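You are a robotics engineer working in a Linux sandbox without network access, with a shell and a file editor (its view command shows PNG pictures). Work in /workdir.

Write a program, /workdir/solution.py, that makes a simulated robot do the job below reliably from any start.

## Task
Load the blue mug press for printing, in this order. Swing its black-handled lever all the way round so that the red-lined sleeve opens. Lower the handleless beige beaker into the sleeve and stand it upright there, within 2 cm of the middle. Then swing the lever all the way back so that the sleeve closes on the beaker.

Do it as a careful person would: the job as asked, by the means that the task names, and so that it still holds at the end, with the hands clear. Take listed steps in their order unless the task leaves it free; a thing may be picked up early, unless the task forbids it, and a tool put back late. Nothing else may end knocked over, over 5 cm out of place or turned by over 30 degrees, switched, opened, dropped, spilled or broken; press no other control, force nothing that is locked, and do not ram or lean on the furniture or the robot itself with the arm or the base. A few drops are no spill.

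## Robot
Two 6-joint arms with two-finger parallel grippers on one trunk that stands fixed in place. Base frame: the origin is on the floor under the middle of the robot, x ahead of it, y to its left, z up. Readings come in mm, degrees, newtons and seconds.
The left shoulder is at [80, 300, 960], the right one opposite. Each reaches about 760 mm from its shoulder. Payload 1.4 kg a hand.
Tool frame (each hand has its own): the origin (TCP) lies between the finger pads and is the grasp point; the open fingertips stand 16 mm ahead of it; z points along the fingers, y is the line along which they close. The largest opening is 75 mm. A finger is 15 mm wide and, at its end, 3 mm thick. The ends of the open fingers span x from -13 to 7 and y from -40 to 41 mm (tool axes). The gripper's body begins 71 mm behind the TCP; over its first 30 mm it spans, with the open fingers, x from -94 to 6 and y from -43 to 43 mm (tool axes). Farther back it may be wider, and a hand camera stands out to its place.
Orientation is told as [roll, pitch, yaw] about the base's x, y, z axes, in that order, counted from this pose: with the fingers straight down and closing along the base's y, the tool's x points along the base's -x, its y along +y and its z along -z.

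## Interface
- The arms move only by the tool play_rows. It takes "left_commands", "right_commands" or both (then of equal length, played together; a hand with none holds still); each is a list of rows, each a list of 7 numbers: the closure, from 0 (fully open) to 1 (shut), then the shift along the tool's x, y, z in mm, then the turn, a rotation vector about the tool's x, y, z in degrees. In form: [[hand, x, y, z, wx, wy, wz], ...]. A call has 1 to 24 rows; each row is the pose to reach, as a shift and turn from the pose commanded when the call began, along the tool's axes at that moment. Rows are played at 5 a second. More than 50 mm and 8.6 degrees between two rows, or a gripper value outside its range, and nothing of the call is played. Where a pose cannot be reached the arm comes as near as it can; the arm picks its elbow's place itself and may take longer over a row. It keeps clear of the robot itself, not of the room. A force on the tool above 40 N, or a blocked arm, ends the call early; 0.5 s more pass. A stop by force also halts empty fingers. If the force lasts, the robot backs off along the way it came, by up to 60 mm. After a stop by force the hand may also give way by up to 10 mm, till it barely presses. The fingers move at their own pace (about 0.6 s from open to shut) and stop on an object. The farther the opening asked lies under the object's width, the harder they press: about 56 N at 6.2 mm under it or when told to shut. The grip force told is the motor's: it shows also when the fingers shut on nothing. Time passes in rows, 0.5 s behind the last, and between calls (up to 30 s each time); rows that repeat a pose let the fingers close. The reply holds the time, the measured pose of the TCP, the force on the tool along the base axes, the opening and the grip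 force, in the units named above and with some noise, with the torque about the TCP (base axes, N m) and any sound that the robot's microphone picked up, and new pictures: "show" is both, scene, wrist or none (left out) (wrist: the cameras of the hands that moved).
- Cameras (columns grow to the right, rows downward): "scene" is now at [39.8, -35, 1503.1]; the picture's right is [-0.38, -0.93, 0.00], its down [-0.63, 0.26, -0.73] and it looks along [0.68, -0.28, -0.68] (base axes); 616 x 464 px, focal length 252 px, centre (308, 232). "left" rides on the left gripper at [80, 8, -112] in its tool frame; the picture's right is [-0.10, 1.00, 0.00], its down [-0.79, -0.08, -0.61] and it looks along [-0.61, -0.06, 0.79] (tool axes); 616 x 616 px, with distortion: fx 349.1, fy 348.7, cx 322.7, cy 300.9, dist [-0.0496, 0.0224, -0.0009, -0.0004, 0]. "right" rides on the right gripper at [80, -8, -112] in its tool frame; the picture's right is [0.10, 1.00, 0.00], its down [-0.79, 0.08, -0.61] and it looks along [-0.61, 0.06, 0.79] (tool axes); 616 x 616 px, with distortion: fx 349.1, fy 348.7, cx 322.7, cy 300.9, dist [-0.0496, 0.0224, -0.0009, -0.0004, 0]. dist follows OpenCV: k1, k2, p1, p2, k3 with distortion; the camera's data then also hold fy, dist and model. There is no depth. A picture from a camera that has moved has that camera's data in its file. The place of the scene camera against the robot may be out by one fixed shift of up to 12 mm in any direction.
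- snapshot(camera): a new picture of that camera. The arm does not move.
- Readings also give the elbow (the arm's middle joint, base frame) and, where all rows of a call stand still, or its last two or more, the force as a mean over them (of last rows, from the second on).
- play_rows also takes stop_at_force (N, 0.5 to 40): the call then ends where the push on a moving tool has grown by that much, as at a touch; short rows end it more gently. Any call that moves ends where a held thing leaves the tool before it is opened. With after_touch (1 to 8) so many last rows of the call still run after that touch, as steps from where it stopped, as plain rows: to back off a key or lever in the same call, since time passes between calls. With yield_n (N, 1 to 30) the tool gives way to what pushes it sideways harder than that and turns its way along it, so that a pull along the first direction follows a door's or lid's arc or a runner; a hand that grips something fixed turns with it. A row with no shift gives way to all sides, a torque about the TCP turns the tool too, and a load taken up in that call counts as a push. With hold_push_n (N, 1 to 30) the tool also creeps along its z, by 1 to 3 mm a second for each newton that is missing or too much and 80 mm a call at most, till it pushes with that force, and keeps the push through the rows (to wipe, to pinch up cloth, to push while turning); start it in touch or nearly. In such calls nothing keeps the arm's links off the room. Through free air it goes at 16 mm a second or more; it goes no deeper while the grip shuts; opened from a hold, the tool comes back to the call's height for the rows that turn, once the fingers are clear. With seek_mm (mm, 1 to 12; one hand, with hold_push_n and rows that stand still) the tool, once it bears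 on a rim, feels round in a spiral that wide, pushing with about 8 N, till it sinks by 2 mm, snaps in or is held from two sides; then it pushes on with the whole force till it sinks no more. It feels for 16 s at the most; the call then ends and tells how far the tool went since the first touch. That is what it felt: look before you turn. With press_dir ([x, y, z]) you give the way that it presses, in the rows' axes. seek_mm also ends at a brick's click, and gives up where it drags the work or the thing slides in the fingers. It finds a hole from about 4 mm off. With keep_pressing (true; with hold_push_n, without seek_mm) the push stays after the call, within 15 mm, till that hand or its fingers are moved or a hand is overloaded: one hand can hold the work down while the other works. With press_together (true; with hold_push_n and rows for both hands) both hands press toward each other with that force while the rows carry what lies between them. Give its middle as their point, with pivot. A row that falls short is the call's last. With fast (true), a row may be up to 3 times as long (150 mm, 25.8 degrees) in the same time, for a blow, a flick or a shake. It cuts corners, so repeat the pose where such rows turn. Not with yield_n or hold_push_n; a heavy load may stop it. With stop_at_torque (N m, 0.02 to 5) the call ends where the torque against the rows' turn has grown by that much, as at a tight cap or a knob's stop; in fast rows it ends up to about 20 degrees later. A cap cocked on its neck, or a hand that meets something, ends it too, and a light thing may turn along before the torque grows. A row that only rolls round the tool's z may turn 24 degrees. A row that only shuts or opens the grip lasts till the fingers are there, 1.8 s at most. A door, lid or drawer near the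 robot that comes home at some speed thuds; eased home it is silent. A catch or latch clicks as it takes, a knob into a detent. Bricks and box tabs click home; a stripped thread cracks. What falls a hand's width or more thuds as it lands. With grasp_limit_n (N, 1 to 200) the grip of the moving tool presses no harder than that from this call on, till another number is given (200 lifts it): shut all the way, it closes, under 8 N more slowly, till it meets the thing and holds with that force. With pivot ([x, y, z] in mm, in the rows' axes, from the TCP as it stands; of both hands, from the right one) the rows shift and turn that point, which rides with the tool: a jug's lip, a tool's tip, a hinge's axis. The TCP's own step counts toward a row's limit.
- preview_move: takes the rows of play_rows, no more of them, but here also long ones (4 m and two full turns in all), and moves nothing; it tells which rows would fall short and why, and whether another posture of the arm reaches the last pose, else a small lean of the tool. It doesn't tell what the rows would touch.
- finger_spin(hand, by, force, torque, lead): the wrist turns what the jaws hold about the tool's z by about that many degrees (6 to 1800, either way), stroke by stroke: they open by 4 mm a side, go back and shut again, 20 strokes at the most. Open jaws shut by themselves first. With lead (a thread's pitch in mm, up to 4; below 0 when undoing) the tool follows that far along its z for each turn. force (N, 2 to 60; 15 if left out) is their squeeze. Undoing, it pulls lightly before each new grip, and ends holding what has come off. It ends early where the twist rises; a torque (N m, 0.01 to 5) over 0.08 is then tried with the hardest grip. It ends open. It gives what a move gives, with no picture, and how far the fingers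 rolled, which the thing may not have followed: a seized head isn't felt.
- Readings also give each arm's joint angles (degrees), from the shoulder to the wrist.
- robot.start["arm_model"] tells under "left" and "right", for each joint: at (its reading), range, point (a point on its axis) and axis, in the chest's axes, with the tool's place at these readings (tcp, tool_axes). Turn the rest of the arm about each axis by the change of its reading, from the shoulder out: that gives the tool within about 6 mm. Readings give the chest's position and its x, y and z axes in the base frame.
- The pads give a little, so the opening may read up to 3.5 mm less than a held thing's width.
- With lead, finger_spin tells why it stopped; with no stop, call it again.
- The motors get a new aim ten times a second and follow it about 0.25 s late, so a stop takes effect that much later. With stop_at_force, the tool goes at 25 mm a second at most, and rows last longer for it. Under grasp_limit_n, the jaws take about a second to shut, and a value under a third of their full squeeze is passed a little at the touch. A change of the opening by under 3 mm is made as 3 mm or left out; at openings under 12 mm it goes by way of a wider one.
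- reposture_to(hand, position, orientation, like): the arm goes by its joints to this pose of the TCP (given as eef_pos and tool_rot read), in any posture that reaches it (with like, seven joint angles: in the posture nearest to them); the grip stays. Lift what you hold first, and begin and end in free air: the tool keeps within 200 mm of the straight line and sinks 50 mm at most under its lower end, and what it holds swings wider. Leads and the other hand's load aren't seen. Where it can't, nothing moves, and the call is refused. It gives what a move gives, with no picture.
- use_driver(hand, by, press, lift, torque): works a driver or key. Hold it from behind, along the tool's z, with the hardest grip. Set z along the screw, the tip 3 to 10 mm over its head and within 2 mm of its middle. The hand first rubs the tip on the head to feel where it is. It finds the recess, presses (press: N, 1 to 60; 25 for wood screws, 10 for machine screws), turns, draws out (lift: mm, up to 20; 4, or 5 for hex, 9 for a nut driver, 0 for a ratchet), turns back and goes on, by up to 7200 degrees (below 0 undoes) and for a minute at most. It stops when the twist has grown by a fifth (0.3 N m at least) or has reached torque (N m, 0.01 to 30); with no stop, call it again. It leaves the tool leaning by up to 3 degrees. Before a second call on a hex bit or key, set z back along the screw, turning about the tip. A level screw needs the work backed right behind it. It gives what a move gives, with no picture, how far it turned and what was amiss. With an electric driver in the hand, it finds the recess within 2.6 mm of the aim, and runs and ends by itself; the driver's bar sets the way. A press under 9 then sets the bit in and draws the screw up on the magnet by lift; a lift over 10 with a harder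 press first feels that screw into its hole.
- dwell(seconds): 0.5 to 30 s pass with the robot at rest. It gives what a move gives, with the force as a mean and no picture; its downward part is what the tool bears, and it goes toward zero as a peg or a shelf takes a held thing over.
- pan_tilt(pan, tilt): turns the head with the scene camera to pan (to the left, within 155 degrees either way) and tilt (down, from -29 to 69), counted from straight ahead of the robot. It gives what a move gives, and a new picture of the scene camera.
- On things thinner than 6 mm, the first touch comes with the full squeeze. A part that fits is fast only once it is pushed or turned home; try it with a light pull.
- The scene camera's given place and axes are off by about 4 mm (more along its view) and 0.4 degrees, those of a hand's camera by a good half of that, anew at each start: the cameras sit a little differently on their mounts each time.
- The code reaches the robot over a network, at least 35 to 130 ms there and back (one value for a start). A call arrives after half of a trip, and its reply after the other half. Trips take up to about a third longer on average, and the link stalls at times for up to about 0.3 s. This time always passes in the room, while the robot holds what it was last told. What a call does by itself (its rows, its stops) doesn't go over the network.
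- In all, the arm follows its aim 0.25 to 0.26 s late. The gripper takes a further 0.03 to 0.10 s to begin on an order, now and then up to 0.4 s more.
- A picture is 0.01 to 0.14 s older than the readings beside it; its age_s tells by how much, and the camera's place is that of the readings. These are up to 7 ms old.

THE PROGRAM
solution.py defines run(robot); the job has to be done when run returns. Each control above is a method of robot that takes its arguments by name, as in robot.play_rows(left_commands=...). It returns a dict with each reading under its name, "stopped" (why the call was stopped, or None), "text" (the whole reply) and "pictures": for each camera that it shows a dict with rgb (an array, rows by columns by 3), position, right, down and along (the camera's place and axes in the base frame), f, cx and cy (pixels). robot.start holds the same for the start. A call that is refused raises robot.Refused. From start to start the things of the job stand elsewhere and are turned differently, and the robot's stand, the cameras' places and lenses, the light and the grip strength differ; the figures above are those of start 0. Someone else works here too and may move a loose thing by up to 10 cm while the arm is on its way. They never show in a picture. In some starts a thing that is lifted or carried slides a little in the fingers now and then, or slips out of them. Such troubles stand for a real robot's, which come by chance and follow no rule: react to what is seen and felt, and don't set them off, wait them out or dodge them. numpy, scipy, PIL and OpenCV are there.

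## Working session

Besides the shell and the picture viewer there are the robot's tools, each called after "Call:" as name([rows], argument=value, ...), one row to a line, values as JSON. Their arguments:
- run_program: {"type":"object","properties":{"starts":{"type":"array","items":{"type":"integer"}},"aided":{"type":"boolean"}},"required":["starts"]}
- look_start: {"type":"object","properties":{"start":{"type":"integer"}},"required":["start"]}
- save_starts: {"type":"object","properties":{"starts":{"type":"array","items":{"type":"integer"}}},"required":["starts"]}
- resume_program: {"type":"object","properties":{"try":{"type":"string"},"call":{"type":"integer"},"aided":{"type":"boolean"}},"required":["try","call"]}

Start 0 reads:
t: 0.0
left_eef_pos: [398.1, 297.0, 887.0]
left_tool_rot: [-0.4, -0.3, -0.6]
left_wrist_force: [-0.5, -0.6, 0.6]
left_moment: [-0.01, 0.02, -0.01]
left_grip_width: 74.9
left_gripper_force: 0.1
left_joint angles: [0.3, 26.6, 0.0, 93.0, 60.2, 89.6, -0.3]
left_elbow: [197.9, 299.1, 1196.2]
right_eef_pos: [394.7, -300.7, 886.0]
right_tool_rot: [0.3, 0.6, 0.0]
right_wrist_force: [-0.6, 0.2, 0.2]
right_moment: [-0.02, -0.03, 0.02]
right_grip_width: 74.9
right_gripper_force: 0.1
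right_joint angles: [-0.2, 26.7, 0.0, 93.2, 60.7, 89.7, -0.2]
right_elbow: [199.0, -300.9, 1195.9]
chest position: [-0.0, 0.1, 959.9]
chest axes: [[1.0, 0.0, 0.0], [0.0, 1.0, 0.0], [0.0, 0.0, 1.0]]
head pan, tilt: [-22.2, 42.9]
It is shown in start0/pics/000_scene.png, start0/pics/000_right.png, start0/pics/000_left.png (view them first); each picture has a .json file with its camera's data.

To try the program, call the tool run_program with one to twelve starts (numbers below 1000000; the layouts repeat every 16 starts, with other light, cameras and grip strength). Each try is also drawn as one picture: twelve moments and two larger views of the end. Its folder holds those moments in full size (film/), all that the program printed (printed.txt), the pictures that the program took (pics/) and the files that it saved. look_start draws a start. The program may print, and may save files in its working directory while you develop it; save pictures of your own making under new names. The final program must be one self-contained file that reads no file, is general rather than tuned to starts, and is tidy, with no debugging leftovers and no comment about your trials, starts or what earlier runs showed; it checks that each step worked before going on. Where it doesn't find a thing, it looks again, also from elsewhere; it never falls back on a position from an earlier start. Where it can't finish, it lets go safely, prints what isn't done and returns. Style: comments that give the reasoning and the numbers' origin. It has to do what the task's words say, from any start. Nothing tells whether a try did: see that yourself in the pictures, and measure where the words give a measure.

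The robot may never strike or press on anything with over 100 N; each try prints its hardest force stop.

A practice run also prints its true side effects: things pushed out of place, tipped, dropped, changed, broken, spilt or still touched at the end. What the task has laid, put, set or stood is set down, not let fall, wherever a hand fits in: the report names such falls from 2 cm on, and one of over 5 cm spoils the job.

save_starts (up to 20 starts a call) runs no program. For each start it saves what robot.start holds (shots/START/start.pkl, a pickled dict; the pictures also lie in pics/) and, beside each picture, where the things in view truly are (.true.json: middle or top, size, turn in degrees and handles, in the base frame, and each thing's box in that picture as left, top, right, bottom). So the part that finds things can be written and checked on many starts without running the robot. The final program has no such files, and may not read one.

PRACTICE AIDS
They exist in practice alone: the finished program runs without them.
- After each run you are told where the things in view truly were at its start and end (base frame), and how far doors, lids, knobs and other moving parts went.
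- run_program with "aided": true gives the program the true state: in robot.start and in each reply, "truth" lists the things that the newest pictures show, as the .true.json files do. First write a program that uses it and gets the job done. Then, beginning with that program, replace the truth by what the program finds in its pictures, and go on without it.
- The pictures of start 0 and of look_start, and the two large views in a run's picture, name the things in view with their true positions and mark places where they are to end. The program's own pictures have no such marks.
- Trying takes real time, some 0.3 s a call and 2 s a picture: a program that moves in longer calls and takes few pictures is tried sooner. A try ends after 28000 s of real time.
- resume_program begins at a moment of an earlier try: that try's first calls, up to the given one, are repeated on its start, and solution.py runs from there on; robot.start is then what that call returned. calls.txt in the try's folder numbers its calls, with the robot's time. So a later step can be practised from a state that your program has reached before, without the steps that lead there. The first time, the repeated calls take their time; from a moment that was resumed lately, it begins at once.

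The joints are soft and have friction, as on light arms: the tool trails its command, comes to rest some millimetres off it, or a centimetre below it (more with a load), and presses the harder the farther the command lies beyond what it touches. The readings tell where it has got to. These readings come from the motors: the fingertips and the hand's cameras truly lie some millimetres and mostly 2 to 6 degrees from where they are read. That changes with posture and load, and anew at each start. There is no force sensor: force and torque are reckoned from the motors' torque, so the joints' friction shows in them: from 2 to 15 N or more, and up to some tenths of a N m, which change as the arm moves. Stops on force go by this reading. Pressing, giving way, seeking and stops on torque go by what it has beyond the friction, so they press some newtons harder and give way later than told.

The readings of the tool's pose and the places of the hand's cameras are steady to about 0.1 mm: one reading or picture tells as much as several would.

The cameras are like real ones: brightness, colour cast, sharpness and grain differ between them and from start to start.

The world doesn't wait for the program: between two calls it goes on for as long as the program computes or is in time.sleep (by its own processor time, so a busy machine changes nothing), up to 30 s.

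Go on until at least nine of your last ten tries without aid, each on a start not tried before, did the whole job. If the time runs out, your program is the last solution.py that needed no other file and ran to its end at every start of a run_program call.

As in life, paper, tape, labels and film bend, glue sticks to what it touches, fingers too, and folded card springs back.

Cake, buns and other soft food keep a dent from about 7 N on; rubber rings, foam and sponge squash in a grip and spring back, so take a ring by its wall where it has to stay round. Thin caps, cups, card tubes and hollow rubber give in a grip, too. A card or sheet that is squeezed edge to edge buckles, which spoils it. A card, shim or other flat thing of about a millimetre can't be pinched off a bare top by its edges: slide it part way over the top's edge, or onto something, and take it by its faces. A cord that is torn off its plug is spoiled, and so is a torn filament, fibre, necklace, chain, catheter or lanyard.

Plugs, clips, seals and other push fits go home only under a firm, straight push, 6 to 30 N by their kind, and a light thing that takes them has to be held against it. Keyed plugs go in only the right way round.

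```bash
cd /workdir; ls -laR . | head -50; cat start0/pics/*.json; nproc; free -g; python3 -V; pip list 2>/dev/null
```

```text
.:
total 16
drwxr-xr-x  4 agent agent 4096 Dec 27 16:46 .
drwxr-xr-x 22 root  root  4096 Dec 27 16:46 ..
drwxr-xr-x  2 agent agent 4096 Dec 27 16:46 pics
drwxr-xr-x  3 agent agent 4096 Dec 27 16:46 start0

./pics:
total 8
drwxr-xr-x 2 agent agent 4096 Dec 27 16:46 .
drwxr-xr-x 4 agent agent 4096 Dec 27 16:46 ..

./start0:
total 12
drwxr-xr-x 3 agent agent 4096 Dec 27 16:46 .
drwxr-xr-x 4 agent agent 4096 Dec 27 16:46 ..
drwxr-xr-x 2 agent agent 4096 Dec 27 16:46 pics

./start0/pics:
total 1464
drwxr-xr-x 2 agent agent   4096 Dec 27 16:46 .
drwxr-xr-x 3 agent agent   4096 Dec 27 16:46 ..
-rw-r--r-- 1 agent agent    276 Jan  1  1970 000_left.json
-rw-r--r-- 1 agent agent 488101 Jan  1  1970 000_left.png
-rw-r--r-- 1 agent agent    275 Jan  1  1970 000_right.json
-rw-r--r-- 1 agent agent 555217 Jan  1  1970 000_right.png
-rw-r--r-- 1 agent agent    193 Jan  1  1970 000_scene.json
-rw-r--r-- 1 agent agent 426559 Jan  1  1970 000_scene.png
{"position": [318.1, 306.9, 999.7], "right": [0.1087, 0.994, -0.0052], "down": [0.7832, -0.0825, 0.6164], "along": [0.6122, -0.0711, -0.7875], "f": 349.1, "cx": 322.7, "cy": 300.9, "fy": 348.7, "dist": [-0.0496, 0.0224, -0.0009, -0.0004, 0], "model": "radial", "age_s": 0.048}{"position": [316.5, -308.9, 997.7], "right": [-0.0962, 0.9954, 0.0079], "down": [0.793, 0.0719, 0.6049], "along": [0.6016, 0.0644, -0.7963], "f": 349.1, "cx": 322.7, "cy": 300.9, "fy": 348.7, "dist": [-0.0496, 0.0224, -0.0009, -0.0004, 0], "model": "radial", "age_s": 0.019}{"position": [39.8, -35.0, 1503.1], "right": [-0.3772, -0.9261, 0.0], "down": [-0.63, 0.2566, -0.733], "along": [0.6788, -0.2765, -0.6802], "f": 252.5, "cx": 308.0, "cy": 232.0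, "age_s": 0.025}2
               total        used        free      shared  buff/cache   available
Mem:               3           0           3           0           0           3
Swap:              0           0           0
Python 3.13.15
```

View /workdir/start0/pics/000_scene.png

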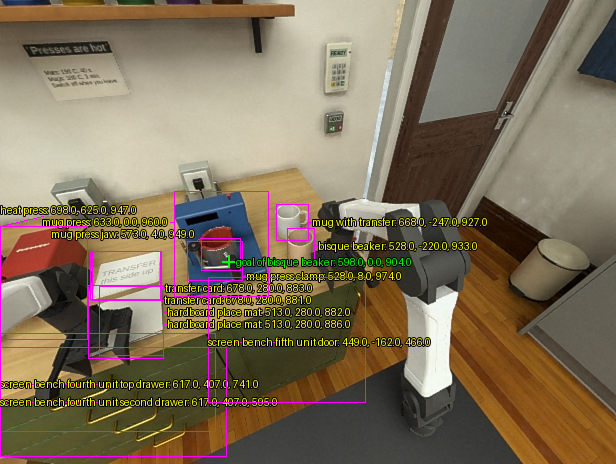

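View /workdir/start0/pics/000_right.png

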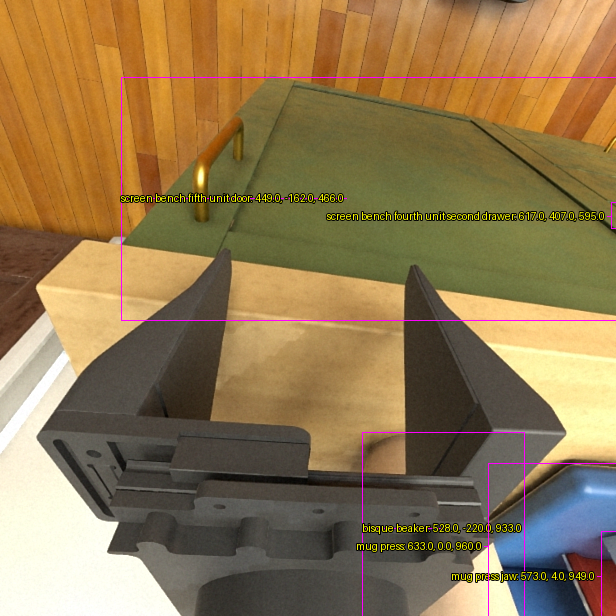

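View /workdir/start0/pics/000_left.png

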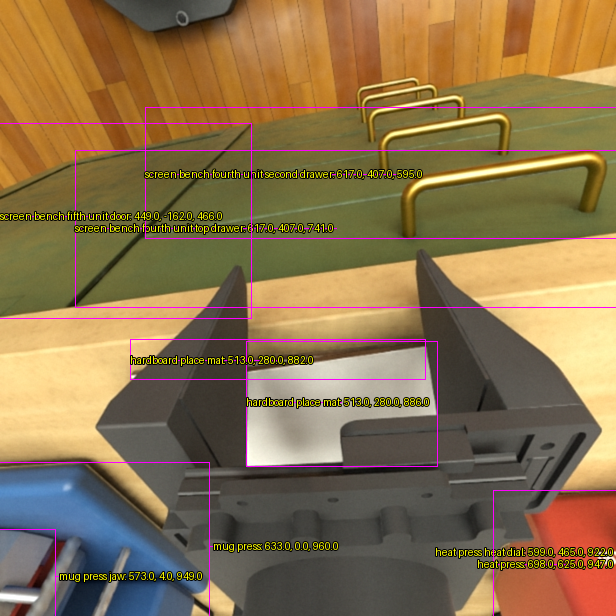

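Call:
save_starts(starts=[0,1,2,3,4,5,6,7,8,9,10,11,12,13,14,15])

```text
shots/0: start.pkl, pics/000_scene.true.json, pics/000_right.true.json, pics/000_left.true.json
shots/1: start.pkl, pics/000_scene.true.json, pics/000_right.true.json, pics/000_left.true.json
shots/2: start.pkl, pics/000_scene.true.json, pics/000_right.true.json, pics/000_left.true.json
shots/3: start.pkl, pics/000_scene.true.json, pics/000_right.true.json, pics/000_left.true.json
shots/4: start.pkl, pics/000_scene.true.json, pics/000_right.true.json, pics/000_left.true.json
shots/5: start.pkl, pics/000_scene.true.json, pics/000_right.true.json, pics/000_left.true.json
shots/6: start.pkl, pics/000_scene.true.json, pics/000_right.true.json, pics/000_left.true.json
shots/7: start.pkl, pics/000_scene.true.json, pics/000_right.true.json, pics/000_left.true.json
shots/8: start.pkl, pics/000_scene.true.json, pics/000_right.true.json, pics/000_left.true.json
shots/9: start.pkl, pics/000_scene.true.json, pics/000_right.true.json, pics/000_left.true.json
shots/10: start.pkl, pics/000_scene.true.json, pics/000_right.true.json, pics/000_left.true.json
shots/11: start.pkl, pics/000_scene.true.json, pics/000_right.true.json, pics/000_left.true.json
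shots/12: start.pkl, pics/000_scene.true.json, pics/000_right.true.json, pics/000_left.true.json
shots/13: start.pkl, pics/000_scene.true.json, pics/000_right.true.json, pics/000_left.true.json
shots/14: start.pkl, pics/000_scene.true.json, pics/000_right.true.json, pics/000_left.true.json
shots/15: start.pkl, pics/000_scene.true.json, pics/000_right.true.json, pics/000_left.true.json
```

Call:
look_start(start=1)

```text
t: 0.0
left_eef_pos: [398.6, 298.0, 887.1]
left_tool_rot: [-0.4, -0.5, -0.5]
left_wrist_force: [-0.6, 0.4, 0.3]
left_moment: [-0.03, -0.01, -0.02]
left_grip_width: 75.0
left_gripper_force: 0.0
left_joint angles: [0.2, 26.5, 0.0, 93.0, 60.0, 89.6, -0.3]
left_elbow: [198.0, 298.9, 1196.1]
right_eef_pos: [397.4, -302.4, 885.7]
right_tool_rot: [-0.2, -0.2, 0.0]
right_wrist_force: [-0.3, 0.3, -1.6]
right_moment: [-0.01, 0.01, 0.01]
right_grip_width: 75.0
right_gripper_force: 0.2
right_joint angles: [-0.2, 26.6, 0.0, 93.2, 59.9, 90.2, -0.2]
right_elbow: [198.0, -300.9, 1196.0]
chest position: [-0.1, 0.1, 960.2]
chest axes: [[1.0, 0.0, 0.0], [0.0, 1.0, 0.0], [0.0, 0.0, 1.0]]
head pan, tilt: [-21.0, 39.6]
pictures: runs/002_start1/pics/000_scene.png, runs/002_start1/pics/000_right.png, runs/002_start1/pics/000_left.png
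```

```bash
cd /workdir; ls -R shots/0; cat shots/0/pics/000_scene.true.json; echo; python3 -c "
import pickle
d=pickle.load(open('shots/0/start.pkl','rb'))
for k,v in d.items():
    if k=='pictures':
        for c,p in v.items(): print(c,{a:(b if a!='rgb' else b.shape) for a,b in p.items()})
    else: print(k,v)
"; python3 -c "import cv2,scipy,numpy,PIL;print(cv2.__version__,scipy.__version__,numpy.__version__,PIL.__version__)"; python3 -c "import matplotlib"; python3 -c "import numba"; which gcc g++ cc
```

```text
shots/0:
pics
start.pkl

shots/0/pics:
000_left.json
000_left.png
000_left.true.json
000_right.json
000_right.png
000_right.true.json
000_scene.json
000_scene.png
000_scene.true.json
{"time_s": 0.0, "things": [{"name": "mug press clamp", "centre": [528.0, 8.0, 974.0], "handles": [[500.0, -22.0, 970.0]], "moves": "turns", "axis": [0.0, 0.0, 1.0], "pivot": [590.0, 64.0, 949.0], "now": 58.0, "shut_open": [0.0, 58.0], "box": [187, 241, 242, 280]}, {"name": "bisque beaker", "centre": [528.0, -220.0, 933.0], "size": [78.0, 68.0, 106.0], "yaw": -39.0, "tilt": 0, "foot_top_z": [880.0, 986.0], "box": [287, 228, 314, 267]}, {"name": "mug press cradle", "top": [598.0, 0.0, 904.0], "size": [90.0, 90.0], "yaw": -90.0}, {"name": "hardboard place mat", "centre": [513.0, 280.0, 886.0], "size": [190.0, 150.0, 4.0], "yaw": -87.0, "tilt": 0, "foot_top_z": [884.0, 888.0], "box": [88, 285, 163, 358]}, {"name": "hardboard place mat", "centre": [513.0, 280.0, 882.0], "size": [190.0, 150.0, 4.0], "yaw": -90.0, "tilt": 0, "foot_top_z": [880.0, 884.0], "box": [99, 286, 163, 355]}, {"name": "heat press heat dial", "centre": [599.0, 465.0, 922.0], "handles": [[592.0, 465.0, 922.0]], "moves": "turns", "axis": [1.0, 0.0, 0.0], "pivot": [608.0, 465.0, 922.0], "now": 0.0, "shut_open": [0.0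, 180.0]}, {"name": "transfer card", "centre": [678.0, 280.0, 883.0], "size": [170.0, 130.0, 2.0], "yaw": -93.0, "tilt": 0, "foot_top_z": [882.0, 884.0], "box": [90, 251, 161, 299]}, {"name": "transfer card", "centre": [678.0, 280.0, 881.0], "size": [170.0, 130.0, 2.0], "yaw": -90.0, "tilt": 0, "foot_top_z": [880.0, 882.0], "box": [92, 251, 160, 300]}, {"name": "mug with transfer", "centre": [668.0, -247.0, 927.0], "size": [115.0, 80.0, 95.0], "yaw": -90.0, "tilt": 0, "foot_top_z": [880.0, 975.0], "box": [276, 204, 308, 240]}, {"name": "screen bench fourth unit top drawer", "centre": [617.0, 407.0, 741.0], "handles": [[402.0, 407.0, 774.0]], "moves": "slides", "axis": [-1.0, 0.0, 0.0], "now": 0.0, "shut_open": [0.0, 380.0], "box": [0, 333, 215, 431]}, {"name": "mug press jaw", "centre": [573.0, 4.0, 949.0], "moves": "turns", "axis": [0.0, 0.0, -1.0], "pivot": [590.0, 64.0, 949.0], "now": -0.0, "shut_open": [0.0, 14.0], "box": [201, 238, 240, 270]}, {"name": "screen bench fourth unit second drawer", "centre": [617.0, 407.0, 595.0], "handles": [[402.0, 407.0, 628.0]], "moves": "slides", "axis": [-1.0, 0.0, 0.0], "now": 0.0, "shut_open": [0.0, 380.0], "box": [0, 347, 226, 456]}, {"name": "mug press", "centre": [633.0, 0.0, 960.0], "size": [220.0, 240.0, 160.0], "yaw": -90.0, "tilt": 0, "foot_top_z": [880.0, 1040.0], "box": [174, 191, 268, 296]}, {"name": "heat press", "centre": [698.0, 625.0, 947.0], "size": [430.0, 360.0, 135.0], "yaw": -90.0, "tilt": 0, "foot_top_z": [880.0, 1015.0], "box": [0, 226, 87, 339]}, {"name": "screen bench fifth unit door", "centre": [449.0, -162.0, 466.0], "handles": [[401.0, -380.0, 705.0]], "moves": "turns", "axis": [0.0, 0.0, -1.0], "pivot": [438.0, 93.0, 0.0], "now": 0.0, "shut_open": [0.0, 95.0], "box": [208, 277, 365, 402]}]}
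stopped None
text t: 0.0
left_eef_pos: [398.1, 297.0, 887.0]
left_tool_rot: [-0.4, -0.3, -0.6]
left_wrist_force: [-0.5, -0.6, 0.6]
left_moment: [-0.01, 0.02, -0.01]
left_grip_width: 74.9
left_gripper_force: 0.1
left_joint angles: [0.3, 26.6, 0.0, 93.0, 60.2, 89.6, -0.3]
left_elbow: [197.9, 299.1, 1196.2]
right_eef_pos: [394.7, -300.7, 886.0]
right_tool_rot: [0.3, 0.6, 0.0]
right_wrist_force: [-0.6, 0.2, 0.2]
right_moment: [-0.02, -0.03, 0.02]
right_grip_width: 74.9
right_gripper_force: 0.1
right_joint angles: [-0.2, 26.7, 0.0, 93.2, 60.7, 89.7, -0.2]
right_elbow: [199.0, -300.9, 1195.9]
chest position: [-0.0, 0.1, 959.9]
chest axes: [[1.0, 0.0, 0.0], [0.0, 1.0, 0.0], [0.0, 0.0, 1.0]]
head pan, tilt: [-22.2, 42.9]
t 0.0
left_eef_pos [398.1, 297.0, 887.0]
left_tool_rot [-0.4, -0.3, -0.6]
left_wrist_force [-0.5, -0.6, 0.6]
left_moment [-0.01, 0.02, -0.01]
left_grip_width 74.9
left_gripper_force 0.1
left_joint angles [0.3, 26.6, 0.0, 93.0, 60.2, 89.6, -0.3]
left_elbow [197.9, 299.1, 1196.2]
right_eef_pos [394.7, -300.7, 886.0]
right_tool_rot [0.3, 0.6, 0.0]
right_wrist_force [-0.6, 0.2, 0.2]
right_moment [-0.02, -0.03, 0.02]
right_grip_width 74.9
right_gripper_force 0.1
right_joint angles [-0.2, 26.7, 0.0, 93.2, 60.7, 89.7, -0.2]
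right_elbow [199.0, -300.9, 1195.9]
chest position [-0.0, 0.1, 959.9]
chest axes [[1.0, 0.0, 0.0], [0.0, 1.0, 0.0], [0.0, 0.0, 1.0]]
head pan, tilt [-22.2, 42.9]
scene {'position': array([  39.8,  -35. , 1503.1]), 'right': array([-0.3772, -0.9261,  0.    ]), 'down': array([-0.63  ,  0.2566, -0.733 ]), 'along': array([ 0.6788, -0.2765, -0.6802]), 'f': 252.5, 'cx': 308.0, 'cy': 232.0, 'age_s': 0.025, 'rgb': (464, 616, 3)}
right {'position': array([ 316.5, -308.9,  997.7]), 'right': array([-0.0962,  0.9954,  0.0079]), 'down': array([0.793 , 0.0719, 0.6049]), 'along': array([ 0.6016,  0.0644, -0.7963]), 'f': 349.1, 'cx': 322.7, 'cy': 300.9, 'fy': 348.7, 'dist': array([-0.0496,  0.0224, -0.0009, -0.0004,  0.    ]), 'model': 'radial', 'age_s': 0.019, 'rgb': (616, 616, 3)}
left {'position': array([318.1, 306.9, 999.7]), 'right': array([ 0.1087,  0.994 , -0.0052]), 'down': array([ 0.7832, -0.0825,  0.6164]), 'along': array([ 0.6122, -0.0711, -0.7875]), 'f': 349.1, 'cx': 322.7, 'cy': 300.9, 'fy': 348.7, 'dist': array([-0.0496,  0.0224, -0.0009, -0.0004,  0.    ]), 'model': 'radial', 'age_s': 0.048, 'rgb': (616, 616, 3)}
arm_model {'left': {'at': [0.34, 26.57, 0.0, 92.99, 60.16, 89.62, -0.28], 'range': [[-148.0, 173.0], [-88.0, 118.0], [0.0, 0.0], [2.0, 175.0], [-88.0, 88.0], [2.0, 178.0], [-118.0, 118.0]], 'point': [[60.0, 300.0, -40.9], [80.0, 299.9, 0.0], [80.0, 299.9, 0.0], [198.1, 299.2, 236.1], [440.8, 297.7, 167.4], [480.7, 297.5, 93.6], [441.3, 297.5, 58.1]], 'axis': [[0.0, 0.0, -1.0], [0.0059, 1.0, 0.0], [0.0, 0.0, 0.0], [0.0059, 1.0, 0.0], [0.0059, 1.0, 0.0], [1.0, -0.0059, 0.0049], [-0.0048, 0.0067, 1.0]], 'slides': [False, False, False, False, False, False, False], 'tcp': [398.0, 297.1, -73.1], 'tool_axes': [[-0.9999, 0.0108, -0.0049], [0.0108, 0.9999, -0.0066], [0.0048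, -0.0067, -1.0]]}, 'right': {'at': [-0.23, 26.69, 0.0, 93.19, 60.67, 89.66, -0.2], 'range': [[-148.0, 173.0], [-88.0, 118.0], [0.0, 0.0], [2.0, 175.0], [-88.0, 88.0], [2.0, 178.0], [-118.0, 118.0]], 'point': [[60.0, -300.0, -40.9], [80.0, -300.1, 0.0], [80.0, -300.1, 0.0], [198.6, -300.5, 235.9], [440.9, -301.5, 165.8], [479.7, -301.7, 91.4], [439.8, -301.3, 56.5]], 'axis': [[0.0, 0.0, 1.0], [0.004, 1.0, 0.0], [0.0, 0.0, 0.0], [0.004, 1.0, 0.0], [0.004, 1.0, 0.0], [-0.9999, 0.004, 0.0097], [-0.0097, 0.006, -0.9999]], 'slides': [False, False, False, False, False, False, False], 'tcp': [394.6, -300.5, -74.0], 'tool_axes': [[-1.0, 0.0006, 0.0097], [0.0007, 1.0, 0.0059], [-0.0097, 0.006, -0.9999]]}}
4.12.0 1.16.1 2.3.5 12.3.0Traceback (most recent call last):
  File "<string>", line 1, in <module>
    import matplotlib
ModuleNotFoundError: No module named 'matplotlib'
Traceback (most recent call last):
  File "<string>", line 1, in <module>
    import numba
ModuleNotFoundError: No module named 'numba'
which: no gcc in (/usr/local/sbin:/usr/local/bin:/usr/sbin:/usr/bin:/sbin:/bin)
which: no g++ in (/usr/local/sbin:/usr/local/bin:/usr/sbin:/usr/bin:/sbin:/bin)
which: no cc in (/usr/local/sbin:/usr/local/bin:/usr/sbin:/usr/bin:/sbin:/bin)
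```

View /workdir/runs/002_start1/pics/000_scene.png

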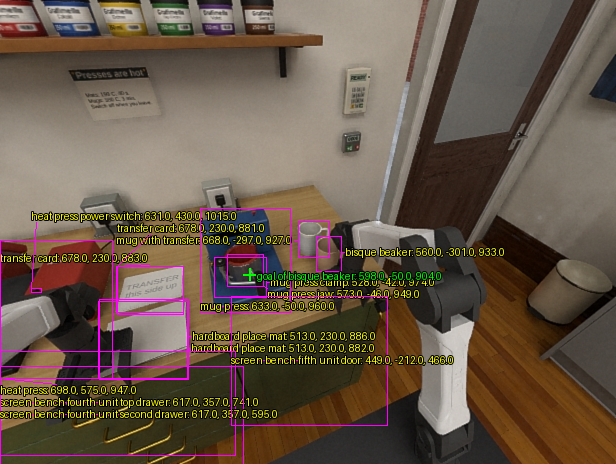

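```bash
cd /workdir; cat > tab.py <<'E'
import json,pickle,numpy as np
for s in range(16):
    T={}
    for c in ['scene','left','right']:
        for t in json.load(open(f'shots/{s}/pics/000_{c}.true.json'))['things']:
            T.setdefault(t['name'],t)
    d=pickle.load(open(f'shots/{s}/start.pkl','rb'))
    print('---',s,d['head pan, tilt'],d['left_eef_pos'],d['right_eef_pos'],d['chest position'], d['pictures']['scene']['position'],d['pictures']['scene']['f'],d['pictures']['left']['f'])
    for n in ['mug press','mug press cradle','mug press clamp','mug press jaw','bisque beaker','mug with transfer']:
        if n in T: print('  ',{k:v for k,v in T[n].items() if k not in('box','moves','axis','tilt')})
E
python3 tab.py
python3 - <<'E'
import pickle,numpy as np,cv2
ims=[]
for s in range(16):
    d=pickle.load(open(f'/workdir/shots/{s}/start.pkl','rb'))
    ims.append(d['pictures']['scene']['rgb'])
rows=[np.hstack(ims[i*3:i*3+3]) for i in range(3)]
cv2.imwrite('/workdir/m1.png',np.vstack(rows)[:,:,::-1])
im=ims[0][170:310,160:330]
cv2.imwrite('/workdir/m2.png',cv2.resize(im,None,fx=6,fy=6,interpolation=cv2.INTER_CUBIC)[:,:,::-1])
E
```

```text
--- 0 [-22.2, 42.9] [398.1, 297.0, 887.0] [394.7, -300.7, 886.0] [-0.0, 0.1, 959.9] [  39.8  -35.  1503.1] 252.5 349.1
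   {'name': 'mug press', 'centre': [633.0, 0.0, 960.0], 'size': [220.0, 240.0, 160.0], 'yaw': -90.0, 'foot_top_z': [880.0, 1040.0]}
   {'name': 'mug press cradle', 'top': [598.0, 0.0, 904.0], 'size': [90.0, 90.0], 'yaw': -90.0}
   {'name': 'mug press clamp', 'centre': [528.0, 8.0, 974.0], 'handles': [[500.0, -22.0, 970.0]], 'pivot': [590.0, 64.0, 949.0], 'now': 58.0, 'shut_open': [0.0, 58.0]}
   {'name': 'mug press jaw', 'centre': [573.0, 4.0, 949.0], 'pivot': [590.0, 64.0, 949.0], 'now': -0.0, 'shut_open': [0.0, 14.0]}
   {'name': 'bisque beaker', 'centre': [528.0, -220.0, 933.0], 'size': [78.0, 68.0, 106.0], 'yaw': -39.0, 'foot_top_z': [880.0, 986.0]}
   {'name': 'mug with transfer', 'centre': [668.0, -247.0, 927.0], 'size': [115.0, 80.0, 95.0], 'yaw': -90.0, 'foot_top_z': [880.0, 975.0]}
--- 1 [-21.0, 39.6] [398.6, 298.0, 887.1] [397.4, -302.4, 885.7] [-0.1, 0.1, 960.2] [  43.2  -34.2 1508.5] 255.2 349.1
   {'name': 'mug press', 'centre': [633.0, -50.0, 960.0], 'size': [220.0, 240.0, 160.0], 'yaw': -90.0, 'foot_top_z': [880.0, 1040.0]}
   {'name': 'mug press cradle', 'top': [598.0, -50.0, 904.0], 'size': [90.0, 90.0], 'yaw': -90.0}
   {'name': 'mug press clamp', 'centre': [528.0, -42.0, 974.0], 'handles': [[500.0, -72.0, 970.0]], 'pivot': [590.0, 14.0, 949.0], 'now': 58.0, 'shut_open': [0.0, 58.0]}
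   {'name': 'mug press jaw', 'centre': [573.0, -46.0, 949.0], 'pivot': [590.0, 14.0, 949.0], 'now': -0.0, 'shut_open': [0.0, 14.0]}
   {'name': 'bisque beaker', 'centre': [560.0, -301.0, 933.0], 'size': [78.0, 68.0, 106.0], 'yaw': 76.0, 'foot_top_z': [880.0, 986.0]}
   {'name': 'mug with transfer', 'centre': [668.0, -297.0, 927.0], 'size': [115.0, 80.0, 95.0], 'yaw': -90.0, 'foot_top_z': [880.0, 975.0]}
--- 2 [-20.0, 52.4] [397.9, 299.7, 885.3] [308.6, -301.6, 884.8] [-0.2, -0.1, 959.8] [  31.8  -28.3 1488.5] 272.1 349.1
   {'name': 'mug press', 'centre': [633.0, 50.0, 960.0], 'size': [220.0, 240.0, 160.0], 'yaw': -90.0, 'foot_top_z': [880.0, 1040.0]}
   {'name': 'mug press cradle', 'top': [598.0, 50.0, 904.0], 'size': [90.0, 90.0], 'yaw': -90.0}
   {'name': 'mug press clamp', 'centre': [528.0, 58.0, 974.0], 'handles': [[500.0, 28.0, 970.0]], 'pivot': [590.0, 114.0, 949.0], 'now': 58.0, 'shut_open': [0.0, 58.0]}
   {'name': 'mug press jaw', 'centre': [573.0, 54.0, 949.0], 'pivot': [590.0, 114.0, 949.0], 'now': -0.0, 'shut_open': [0.0, 14.0]}
   {'name': 'bisque beaker', 'centre': [462.0, -243.0, 933.0], 'size': [78.0, 68.0, 106.0], 'yaw': 117.0, 'foot_top_z': [880.0, 986.0]}
   {'name': 'mug with transfer', 'centre': [668.0, -197.0, 927.0], 'size': [115.0, 80.0, 95.0], 'yaw': -90.0, 'foot_top_z': [880.0, 975.0]}
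--- 3 [-19.9, 37.2] [397.3, 300.8, 885.3] [306.6, -299.6, 884.4] [0.1, 0.1, 960.0] [  45.5  -33.1 1512.4] 245.4 349.1
   {'name': 'mug press', 'centre': [633.0, 0.0, 960.0], 'size': [220.0, 240.0, 160.0], 'yaw': -90.0, 'foot_top_z': [880.0, 1040.0]}
   {'name': 'mug press cradle', 'top': [598.0, 0.0, 904.0], 'size': [90.0, 90.0], 'yaw': -90.0}
   {'name': 'mug press clamp', 'centre': [528.0, 8.0, 974.0], 'handles': [[500.0, -22.0, 970.0]], 'pivot': [590.0, 64.0, 949.0], 'now': 58.0, 'shut_open': [0.0, 58.0]}
   {'name': 'mug press jaw', 'centre': [573.0, 4.0, 949.0], 'pivot': [590.0, 64.0, 949.0], 'now': -0.0, 'shut_open': [0.0, 14.0]}
   {'name': 'bisque beaker', 'centre': [451.0, -224.0, 933.0], 'size': [78.0, 68.0, 106.0], 'yaw': -79.0, 'foot_top_z': [880.0, 986.0]}
   {'name': 'mug with transfer', 'centre': [668.0, -247.0, 927.0], 'size': [115.0, 80.0, 95.0], 'yaw': -90.0, 'foot_top_z': [880.0, 975.0]}
--- 4 [5.5, 53.5] [399.8, 299.5, 886.7] [398.2, -300.6, 885.7] [-0.1, -0.0, 960.1] [  35.1    7.8 1486.9] 291.9 349.1
   {'name': 'mug press', 'centre': [633.0, 50.0, 960.0], 'size': [220.0, 240.0, 160.0], 'yaw': -90.0, 'foot_top_z': [880.0, 1040.0]}
   {'name': 'mug press cradle', 'top': [598.0, 50.0, 904.0], 'size': [90.0, 90.0], 'yaw': -90.0}
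   {'name': 'mug press clamp', 'centre': [528.0, 58.0, 974.0], 'handles': [[500.0, 28.0, 970.0]], 'pivot': [590.0, 114.0, 949.0], 'now': 58.0, 'shut_open': [0.0, 58.0]}
   {'name': 'mug press jaw', 'centre': [573.0, 54.0, 949.0], 'pivot': [590.0, 114.0, 949.0], 'now': -0.0, 'shut_open': [0.0, 14.0]}
   {'name': 'bisque beaker', 'centre': [532.0, -163.0, 933.0], 'size': [78.0, 68.0, 106.0], 'yaw': -40.0, 'foot_top_z': [880.0, 986.0]}
   {'name': 'mug with transfer', 'centre': [668.0, -197.0, 927.0], 'size': [115.0, 80.0, 95.0], 'yaw': -90.0, 'foot_top_z': [880.0, 975.0]}
--- 5 [1.1, 42.5] [397.4, 299.1, 885.4] [398.6, -300.3, 885.1] [-0.2, 0.1, 959.9] [  47.     1.8 1503.7] 319.2 349.1
   {'name': 'mug press', 'centre': [683.0, 150.0, 960.0], 'size': [220.0, 240.0, 160.0], 'yaw': -90.0, 'foot_top_z': [880.0, 1040.0]}
   {'name': 'mug press clamp', 'centre': [578.0, 158.0, 974.0], 'handles': [[550.0, 128.0, 970.0]], 'pivot': [640.0, 214.0, 949.0], 'now': 58.0, 'shut_open': [0.0, 58.0]}
   {'name': 'mug press jaw', 'centre': [623.0, 154.0, 949.0], 'pivot': [640.0, 214.0, 949.0], 'now': -0.0, 'shut_open': [0.0, 14.0]}
   {'name': 'bisque beaker', 'centre': [560.0, -136.0, 933.0], 'size': [78.0, 68.0, 106.0], 'yaw': 95.0, 'foot_top_z': [880.0, 986.0]}
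   {'name': 'mug with transfer', 'centre': [718.0, -97.0, 927.0], 'size': [115.0, 80.0, 95.0], 'yaw': -90.0, 'foot_top_z': [880.0, 975.0]}
--- 6 [2.8, 39.7] [397.4, 301.9, 886.2] [397.7, -303.0, 885.5] [-0.1, 0.1, 960.0] [  49.3    4.6 1508.2] 240.1 349.1
   {'name': 'mug press', 'centre': [633.0, 50.0, 960.0], 'size': [220.0, 240.0, 160.0], 'yaw': -90.0, 'foot_top_z': [880.0, 1040.0]}
   {'name': 'mug press cradle', 'top': [598.0, 50.0, 904.0], 'size': [90.0, 90.0], 'yaw': -90.0}
   {'name': 'mug press clamp', 'centre': [528.0, 58.0, 974.0], 'handles': [[500.0, 28.0, 970.0]], 'pivot': [590.0, 114.0, 949.0], 'now': 58.0, 'shut_open': [0.0, 58.0]}
   {'name': 'mug press jaw', 'centre': [573.0, 54.0, 949.0], 'pivot': [590.0, 114.0, 949.0], 'now': -0.0, 'shut_open': [0.0, 14.0]}
   {'name': 'bisque beaker', 'centre': [548.0, -207.0, 933.0], 'size': [78.0, 68.0, 106.0], 'yaw': 11.0, 'foot_top_z': [880.0, 986.0]}
   {'name': 'mug with transfer', 'centre': [668.0, -197.0, 927.0], 'size': [115.0, 80.0, 95.0], 'yaw': -90.0, 'foot_top_z': [880.0, 975.0]}
--- 7 [-1.6, 47.1] [398.2, 300.2, 885.4] [397.5, -303.0, 884.7] [0.2, -0.2, 960.2] [  42.6   -2.5 1496.4] 257.2 349.1
   {'name': 'mug press', 'centre': [683.0, 150.0, 960.0], 'size': [220.0, 240.0, 160.0], 'yaw': -90.0, 'foot_top_z': [880.0, 1040.0]}
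   {'name': 'mug press cradle', 'top': [648.0, 150.0, 904.0], 'size': [90.0, 90.0], 'yaw': -90.0}
   {'name': 'mug press clamp', 'centre': [578.0, 158.0, 974.0], 'handles': [[550.0, 128.0, 970.0]], 'pivot': [640.0, 214.0, 949.0], 'now': 58.0, 'shut_open': [0.0, 58.0]}
   {'name': 'mug press jaw', 'centre': [623.0, 154.0, 949.0], 'pivot': [640.0, 214.0, 949.0], 'now': -0.0, 'shut_open': [0.0, 14.0]}
   {'name': 'bisque beaker', 'centre': [572.0, -141.0, 933.0], 'size': [78.0, 68.0, 106.0], 'yaw': -2.0, 'foot_top_z': [880.0, 986.0]}
   {'name': 'mug with transfer', 'centre': [718.0, -97.0, 927.0], 'size': [115.0, 80.0, 95.0], 'yaw': -90.0, 'foot_top_z': [880.0, 975.0]}
--- 8 [-15.3, 46.0] [396.7, 302.4, 887.1] [306.9, -298.2, 884.5] [0.1, 0.2, 959.9] [  40.5  -23.7 1498.2] 307.4 349.1
   {'name': 'mug press cradle', 'top': [598.0, -50.0, 904.0], 'size': [90.0, 90.0], 'yaw': -90.0}
   {'name': 'mug press clamp', 'centre': [528.0, -42.0, 974.0], 'handles': [[500.0, -72.0, 970.0]], 'pivot': [590.0, 14.0, 949.0], 'now': 58.0, 'shut_open': [0.0, 58.0]}
   {'name': 'mug press jaw', 'centre': [573.0, -46.0, 949.0], 'pivot': [590.0, 14.0, 949.0], 'now': -0.0, 'shut_open': [0.0, 14.0]}
   {'name': 'bisque beaker', 'centre': [511.0, -326.0, 933.0], 'size': [78.0, 68.0, 106.0], 'yaw': 55.0, 'foot_top_z': [880.0, 986.0]}
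   {'name': 'mug with transfer', 'centre': [668.0, -297.0, 927.0], 'size': [115.0, 80.0, 95.0], 'yaw': -90.0, 'foot_top_z': [880.0, 975.0]}
--- 9 [-11.1, 44.9] [398.3, 300.9, 886.4] [398.0, -303.7, 885.4] [0.0, 0.0, 959.8] [  43.1  -17.5 1499.9] 251.2 349.1
   {'name': 'mug press', 'centre': [633.0, 0.0, 960.0], 'size': [220.0, 240.0, 160.0], 'yaw': -90.0, 'foot_top_z': [880.0, 1040.0]}
   {'name': 'mug press clamp', 'centre': [528.0, 8.0, 974.0], 'handles': [[500.0, -22.0, 970.0]], 'pivot': [590.0, 64.0, 949.0], 'now': 58.0, 'shut_open': [0.0, 58.0]}
   {'name': 'mug press jaw', 'centre': [573.0, 4.0, 949.0], 'pivot': [590.0, 64.0, 949.0], 'now': -0.0, 'shut_open': [0.0, 14.0]}
   {'name': 'bisque beaker', 'centre': [500.0, -188.0, 933.0], 'size': [78.0, 68.0, 106.0], 'yaw': 48.0, 'foot_top_z': [880.0, 986.0]}
   {'name': 'mug with transfer', 'centre': [668.0, -247.0, 927.0], 'size': [115.0, 80.0, 95.0], 'yaw': -90.0, 'foot_top_z': [880.0, 975.0]}
--- 10 [-17.9, 56.9] [397.1, 300.0, 886.4] [303.1, -301.4, 884.7] [0.2, -0.2, 960.1] [  27.6  -23.8 1482.1] 303.5 349.1
   {'name': 'mug press', 'centre': [633.0, 0.0, 960.0], 'size': [220.0, 240.0, 160.0], 'yaw': -90.0, 'foot_top_z': [880.0, 1040.0]}
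   {'name': 'mug press cradle', 'top': [598.0, 0.0, 904.0], 'size': [90.0, 90.0], 'yaw': -90.0}
   {'name': 'mug press clamp', 'centre': [528.0, 8.0, 974.0], 'handles': [[500.0, -22.0, 970.0]], 'pivot': [590.0, 64.0, 949.0], 'now': 58.0, 'shut_open': [0.0, 58.0]}
   {'name': 'mug press jaw', 'centre': [573.0, 4.0, 949.0], 'pivot': [590.0, 64.0, 949.0], 'now': -0.0, 'shut_open': [0.0, 14.0]}
   {'name': 'bisque beaker', 'centre': [468.0, -271.0, 933.0], 'size': [78.0, 68.0, 106.0], 'yaw': 32.0, 'foot_top_z': [880.0, 986.0]}
   {'name': 'mug with transfer', 'centre': [668.0, -247.0, 927.0], 'size': [115.0, 80.0, 95.0], 'yaw': -90.0, 'foot_top_z': [880.0, 975.0]}
--- 11 [9.2, 42.5] [393.3, 301.6, 892.5] [396.2, -301.1, 884.6] [0.0, 0.1, 959.8] [  45.8   15.  1503.7] 290.1 349.1
   {'name': 'mug press', 'centre': [683.0, 150.0, 960.0], 'size': [220.0, 240.0, 160.0], 'yaw': -90.0, 'foot_top_z': [880.0, 1040.0]}
   {'name': 'mug press cradle', 'top': [648.0, 150.0, 904.0], 'size': [90.0, 90.0], 'yaw': -90.0}
   {'name': 'mug press clamp', 'centre': [578.0, 158.0, 974.0], 'handles': [[550.0, 128.0, 970.0]], 'pivot': [640.0, 214.0, 949.0], 'now': 58.0, 'shut_open': [0.0, 58.0]}
   {'name': 'mug press jaw', 'centre': [623.0, 154.0, 949.0], 'pivot': [640.0, 214.0, 949.0], 'now': -0.0, 'shut_open': [0.0, 14.0]}
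   {'name': 'bisque beaker', 'centre': [607.0, -72.0, 933.0], 'size': [78.0, 68.0, 106.0], 'yaw': 170.0, 'foot_top_z': [880.0, 986.0]}
   {'name': 'mug with transfer', 'centre': [718.0, -97.0, 927.0], 'size': [115.0, 80.0, 95.0], 'yaw': -90.0, 'foot_top_z': [880.0, 975.0]}
--- 12 [10.9, 41.0] [398.0, 299.3, 885.6] [396.4, -302.8, 884.3] [0.1, 0.1, 960.0] [  46.6   17.8 1506. ] 256.8 349.1
   {'name': 'mug press', 'centre': [683.0, 150.0, 960.0], 'size': [220.0, 240.0, 160.0], 'yaw': -90.0, 'foot_top_z': [880.0, 1040.0]}
   {'name': 'mug press cradle', 'top': [648.0, 150.0, 904.0], 'size': [90.0, 90.0], 'yaw': -90.0}
   {'name': 'mug press clamp', 'centre': [578.0, 158.0, 974.0], 'handles': [[550.0, 128.0, 970.0]], 'pivot': [640.0, 214.0, 949.0], 'now': 58.0, 'shut_open': [0.0, 58.0]}
   {'name': 'mug press jaw', 'centre': [623.0, 154.0, 949.0], 'pivot': [640.0, 214.0, 949.0], 'now': -0.0, 'shut_open': [0.0, 14.0]}
   {'name': 'bisque beaker', 'centre': [589.0, -104.0, 933.0], 'size': [78.0, 68.0, 106.0], 'yaw': 90.0, 'foot_top_z': [880.0, 986.0]}
   {'name': 'mug with transfer', 'centre': [718.0, -97.0, 927.0], 'size': [115.0, 80.0, 95.0], 'yaw': -90.0, 'foot_top_z': [880.0, 975.0]}
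--- 13 [-5.1, 51.3] [398.8, 301.4, 885.8] [306.3, -301.5, 884.7] [-0.1, -0.1, 960.1] [  37.7   -7.5 1490. ] 244.8 349.1
   {'name': 'mug press', 'centre': [633.0, 0.0, 960.0], 'size': [220.0, 240.0, 160.0], 'yaw': -90.0, 'foot_top_z': [880.0, 1040.0]}
   {'name': 'mug press cradle', 'top': [598.0, 0.0, 904.0], 'size': [90.0, 90.0], 'yaw': -90.0}
   {'name': 'mug press clamp', 'centre': [528.0, 8.0, 974.0], 'handles': [[500.0, -22.0, 970.0]], 'pivot': [590.0, 64.0, 949.0], 'now': 58.0, 'shut_open': [0.0, 58.0]}
   {'name': 'mug press jaw', 'centre': [573.0, 4.0, 949.0], 'pivot': [590.0, 64.0, 949.0], 'now': -0.0, 'shut_open': [0.0, 14.0]}
   {'name': 'bisque beaker', 'centre': [484.0, -250.0, 933.0], 'size': [78.0, 68.0, 106.0], 'yaw': -116.0, 'foot_top_z': [880.0, 986.0]}
   {'name': 'mug with transfer', 'centre': [668.0, -247.0, 927.0], 'size': [115.0, 80.0, 95.0], 'yaw': -90.0, 'foot_top_z': [880.0, 975.0]}
--- 14 [-7.4, 45.1] [396.5, 300.1, 886.3] [398.0, -300.2, 884.9] [0.1, -0.2, 959.9] [  43.8  -11.6 1499.5] 245.7 349.1
   {'name': 'mug press', 'centre': [683.0, 150.0, 960.0], 'size': [220.0, 240.0, 160.0], 'yaw': -90.0, 'foot_top_z': [880.0, 1040.0]}
   {'name': 'mug press clamp', 'centre': [578.0, 158.0, 974.0], 'handles': [[550.0, 128.0, 970.0]], 'pivot': [640.0, 214.0, 949.0], 'now': 58.0, 'shut_open': [0.0, 58.0]}
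   {'name': 'mug press jaw', 'centre': [623.0, 154.0, 949.0], 'pivot': [640.0, 214.0, 949.0], 'now': -0.0, 'shut_open': [0.0, 14.0]}
   {'name': 'bisque beaker', 'centre': [550.0, -124.0, 933.0], 'size': [78.0, 68.0, 106.0], 'yaw': -97.0, 'foot_top_z': [880.0, 986.0]}
   {'name': 'mug with transfer', 'centre': [718.0, -97.0, 927.0], 'size': [115.0, 80.0, 95.0], 'yaw': -90.0, 'foot_top_z': [880.0, 975.0]}
--- 15 [-3.2, 54.2] [396.4, 299.8, 890.5] [400.1, -304.6, 888.1] [0.1, -0.1, 960.0] [  34.6   -4.5 1485.9] 289.7 349.1
   {'name': 'mug press', 'centre': [633.0, -50.0, 960.0], 'size': [220.0, 240.0, 160.0], 'yaw': -90.0, 'foot_top_z': [880.0, 1040.0]}
   {'name': 'mug press clamp', 'centre': [528.0, -42.0, 974.0], 'handles': [[500.0, -72.0, 970.0]], 'pivot': [590.0, 14.0, 949.0], 'now': 58.0, 'shut_open': [0.0, 58.0]}
   {'name': 'mug press jaw', 'centre': [573.0, -46.0, 949.0], 'pivot': [590.0, 14.0, 949.0], 'now': -0.0, 'shut_open': [0.0, 14.0]}
   {'name': 'bisque beaker', 'centre': [454.0, -140.0, 933.0], 'size': [78.0, 68.0, 106.0], 'yaw': -91.0, 'foot_top_z': [880.0, 986.0]}
   {'name': 'mug with transfer', 'centre': [668.0, -297.0, 927.0], 'size': [115.0, 80.0, 95.0], 'yaw': -90.0, 'foot_top_z': [880.0, 975.0]}
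```

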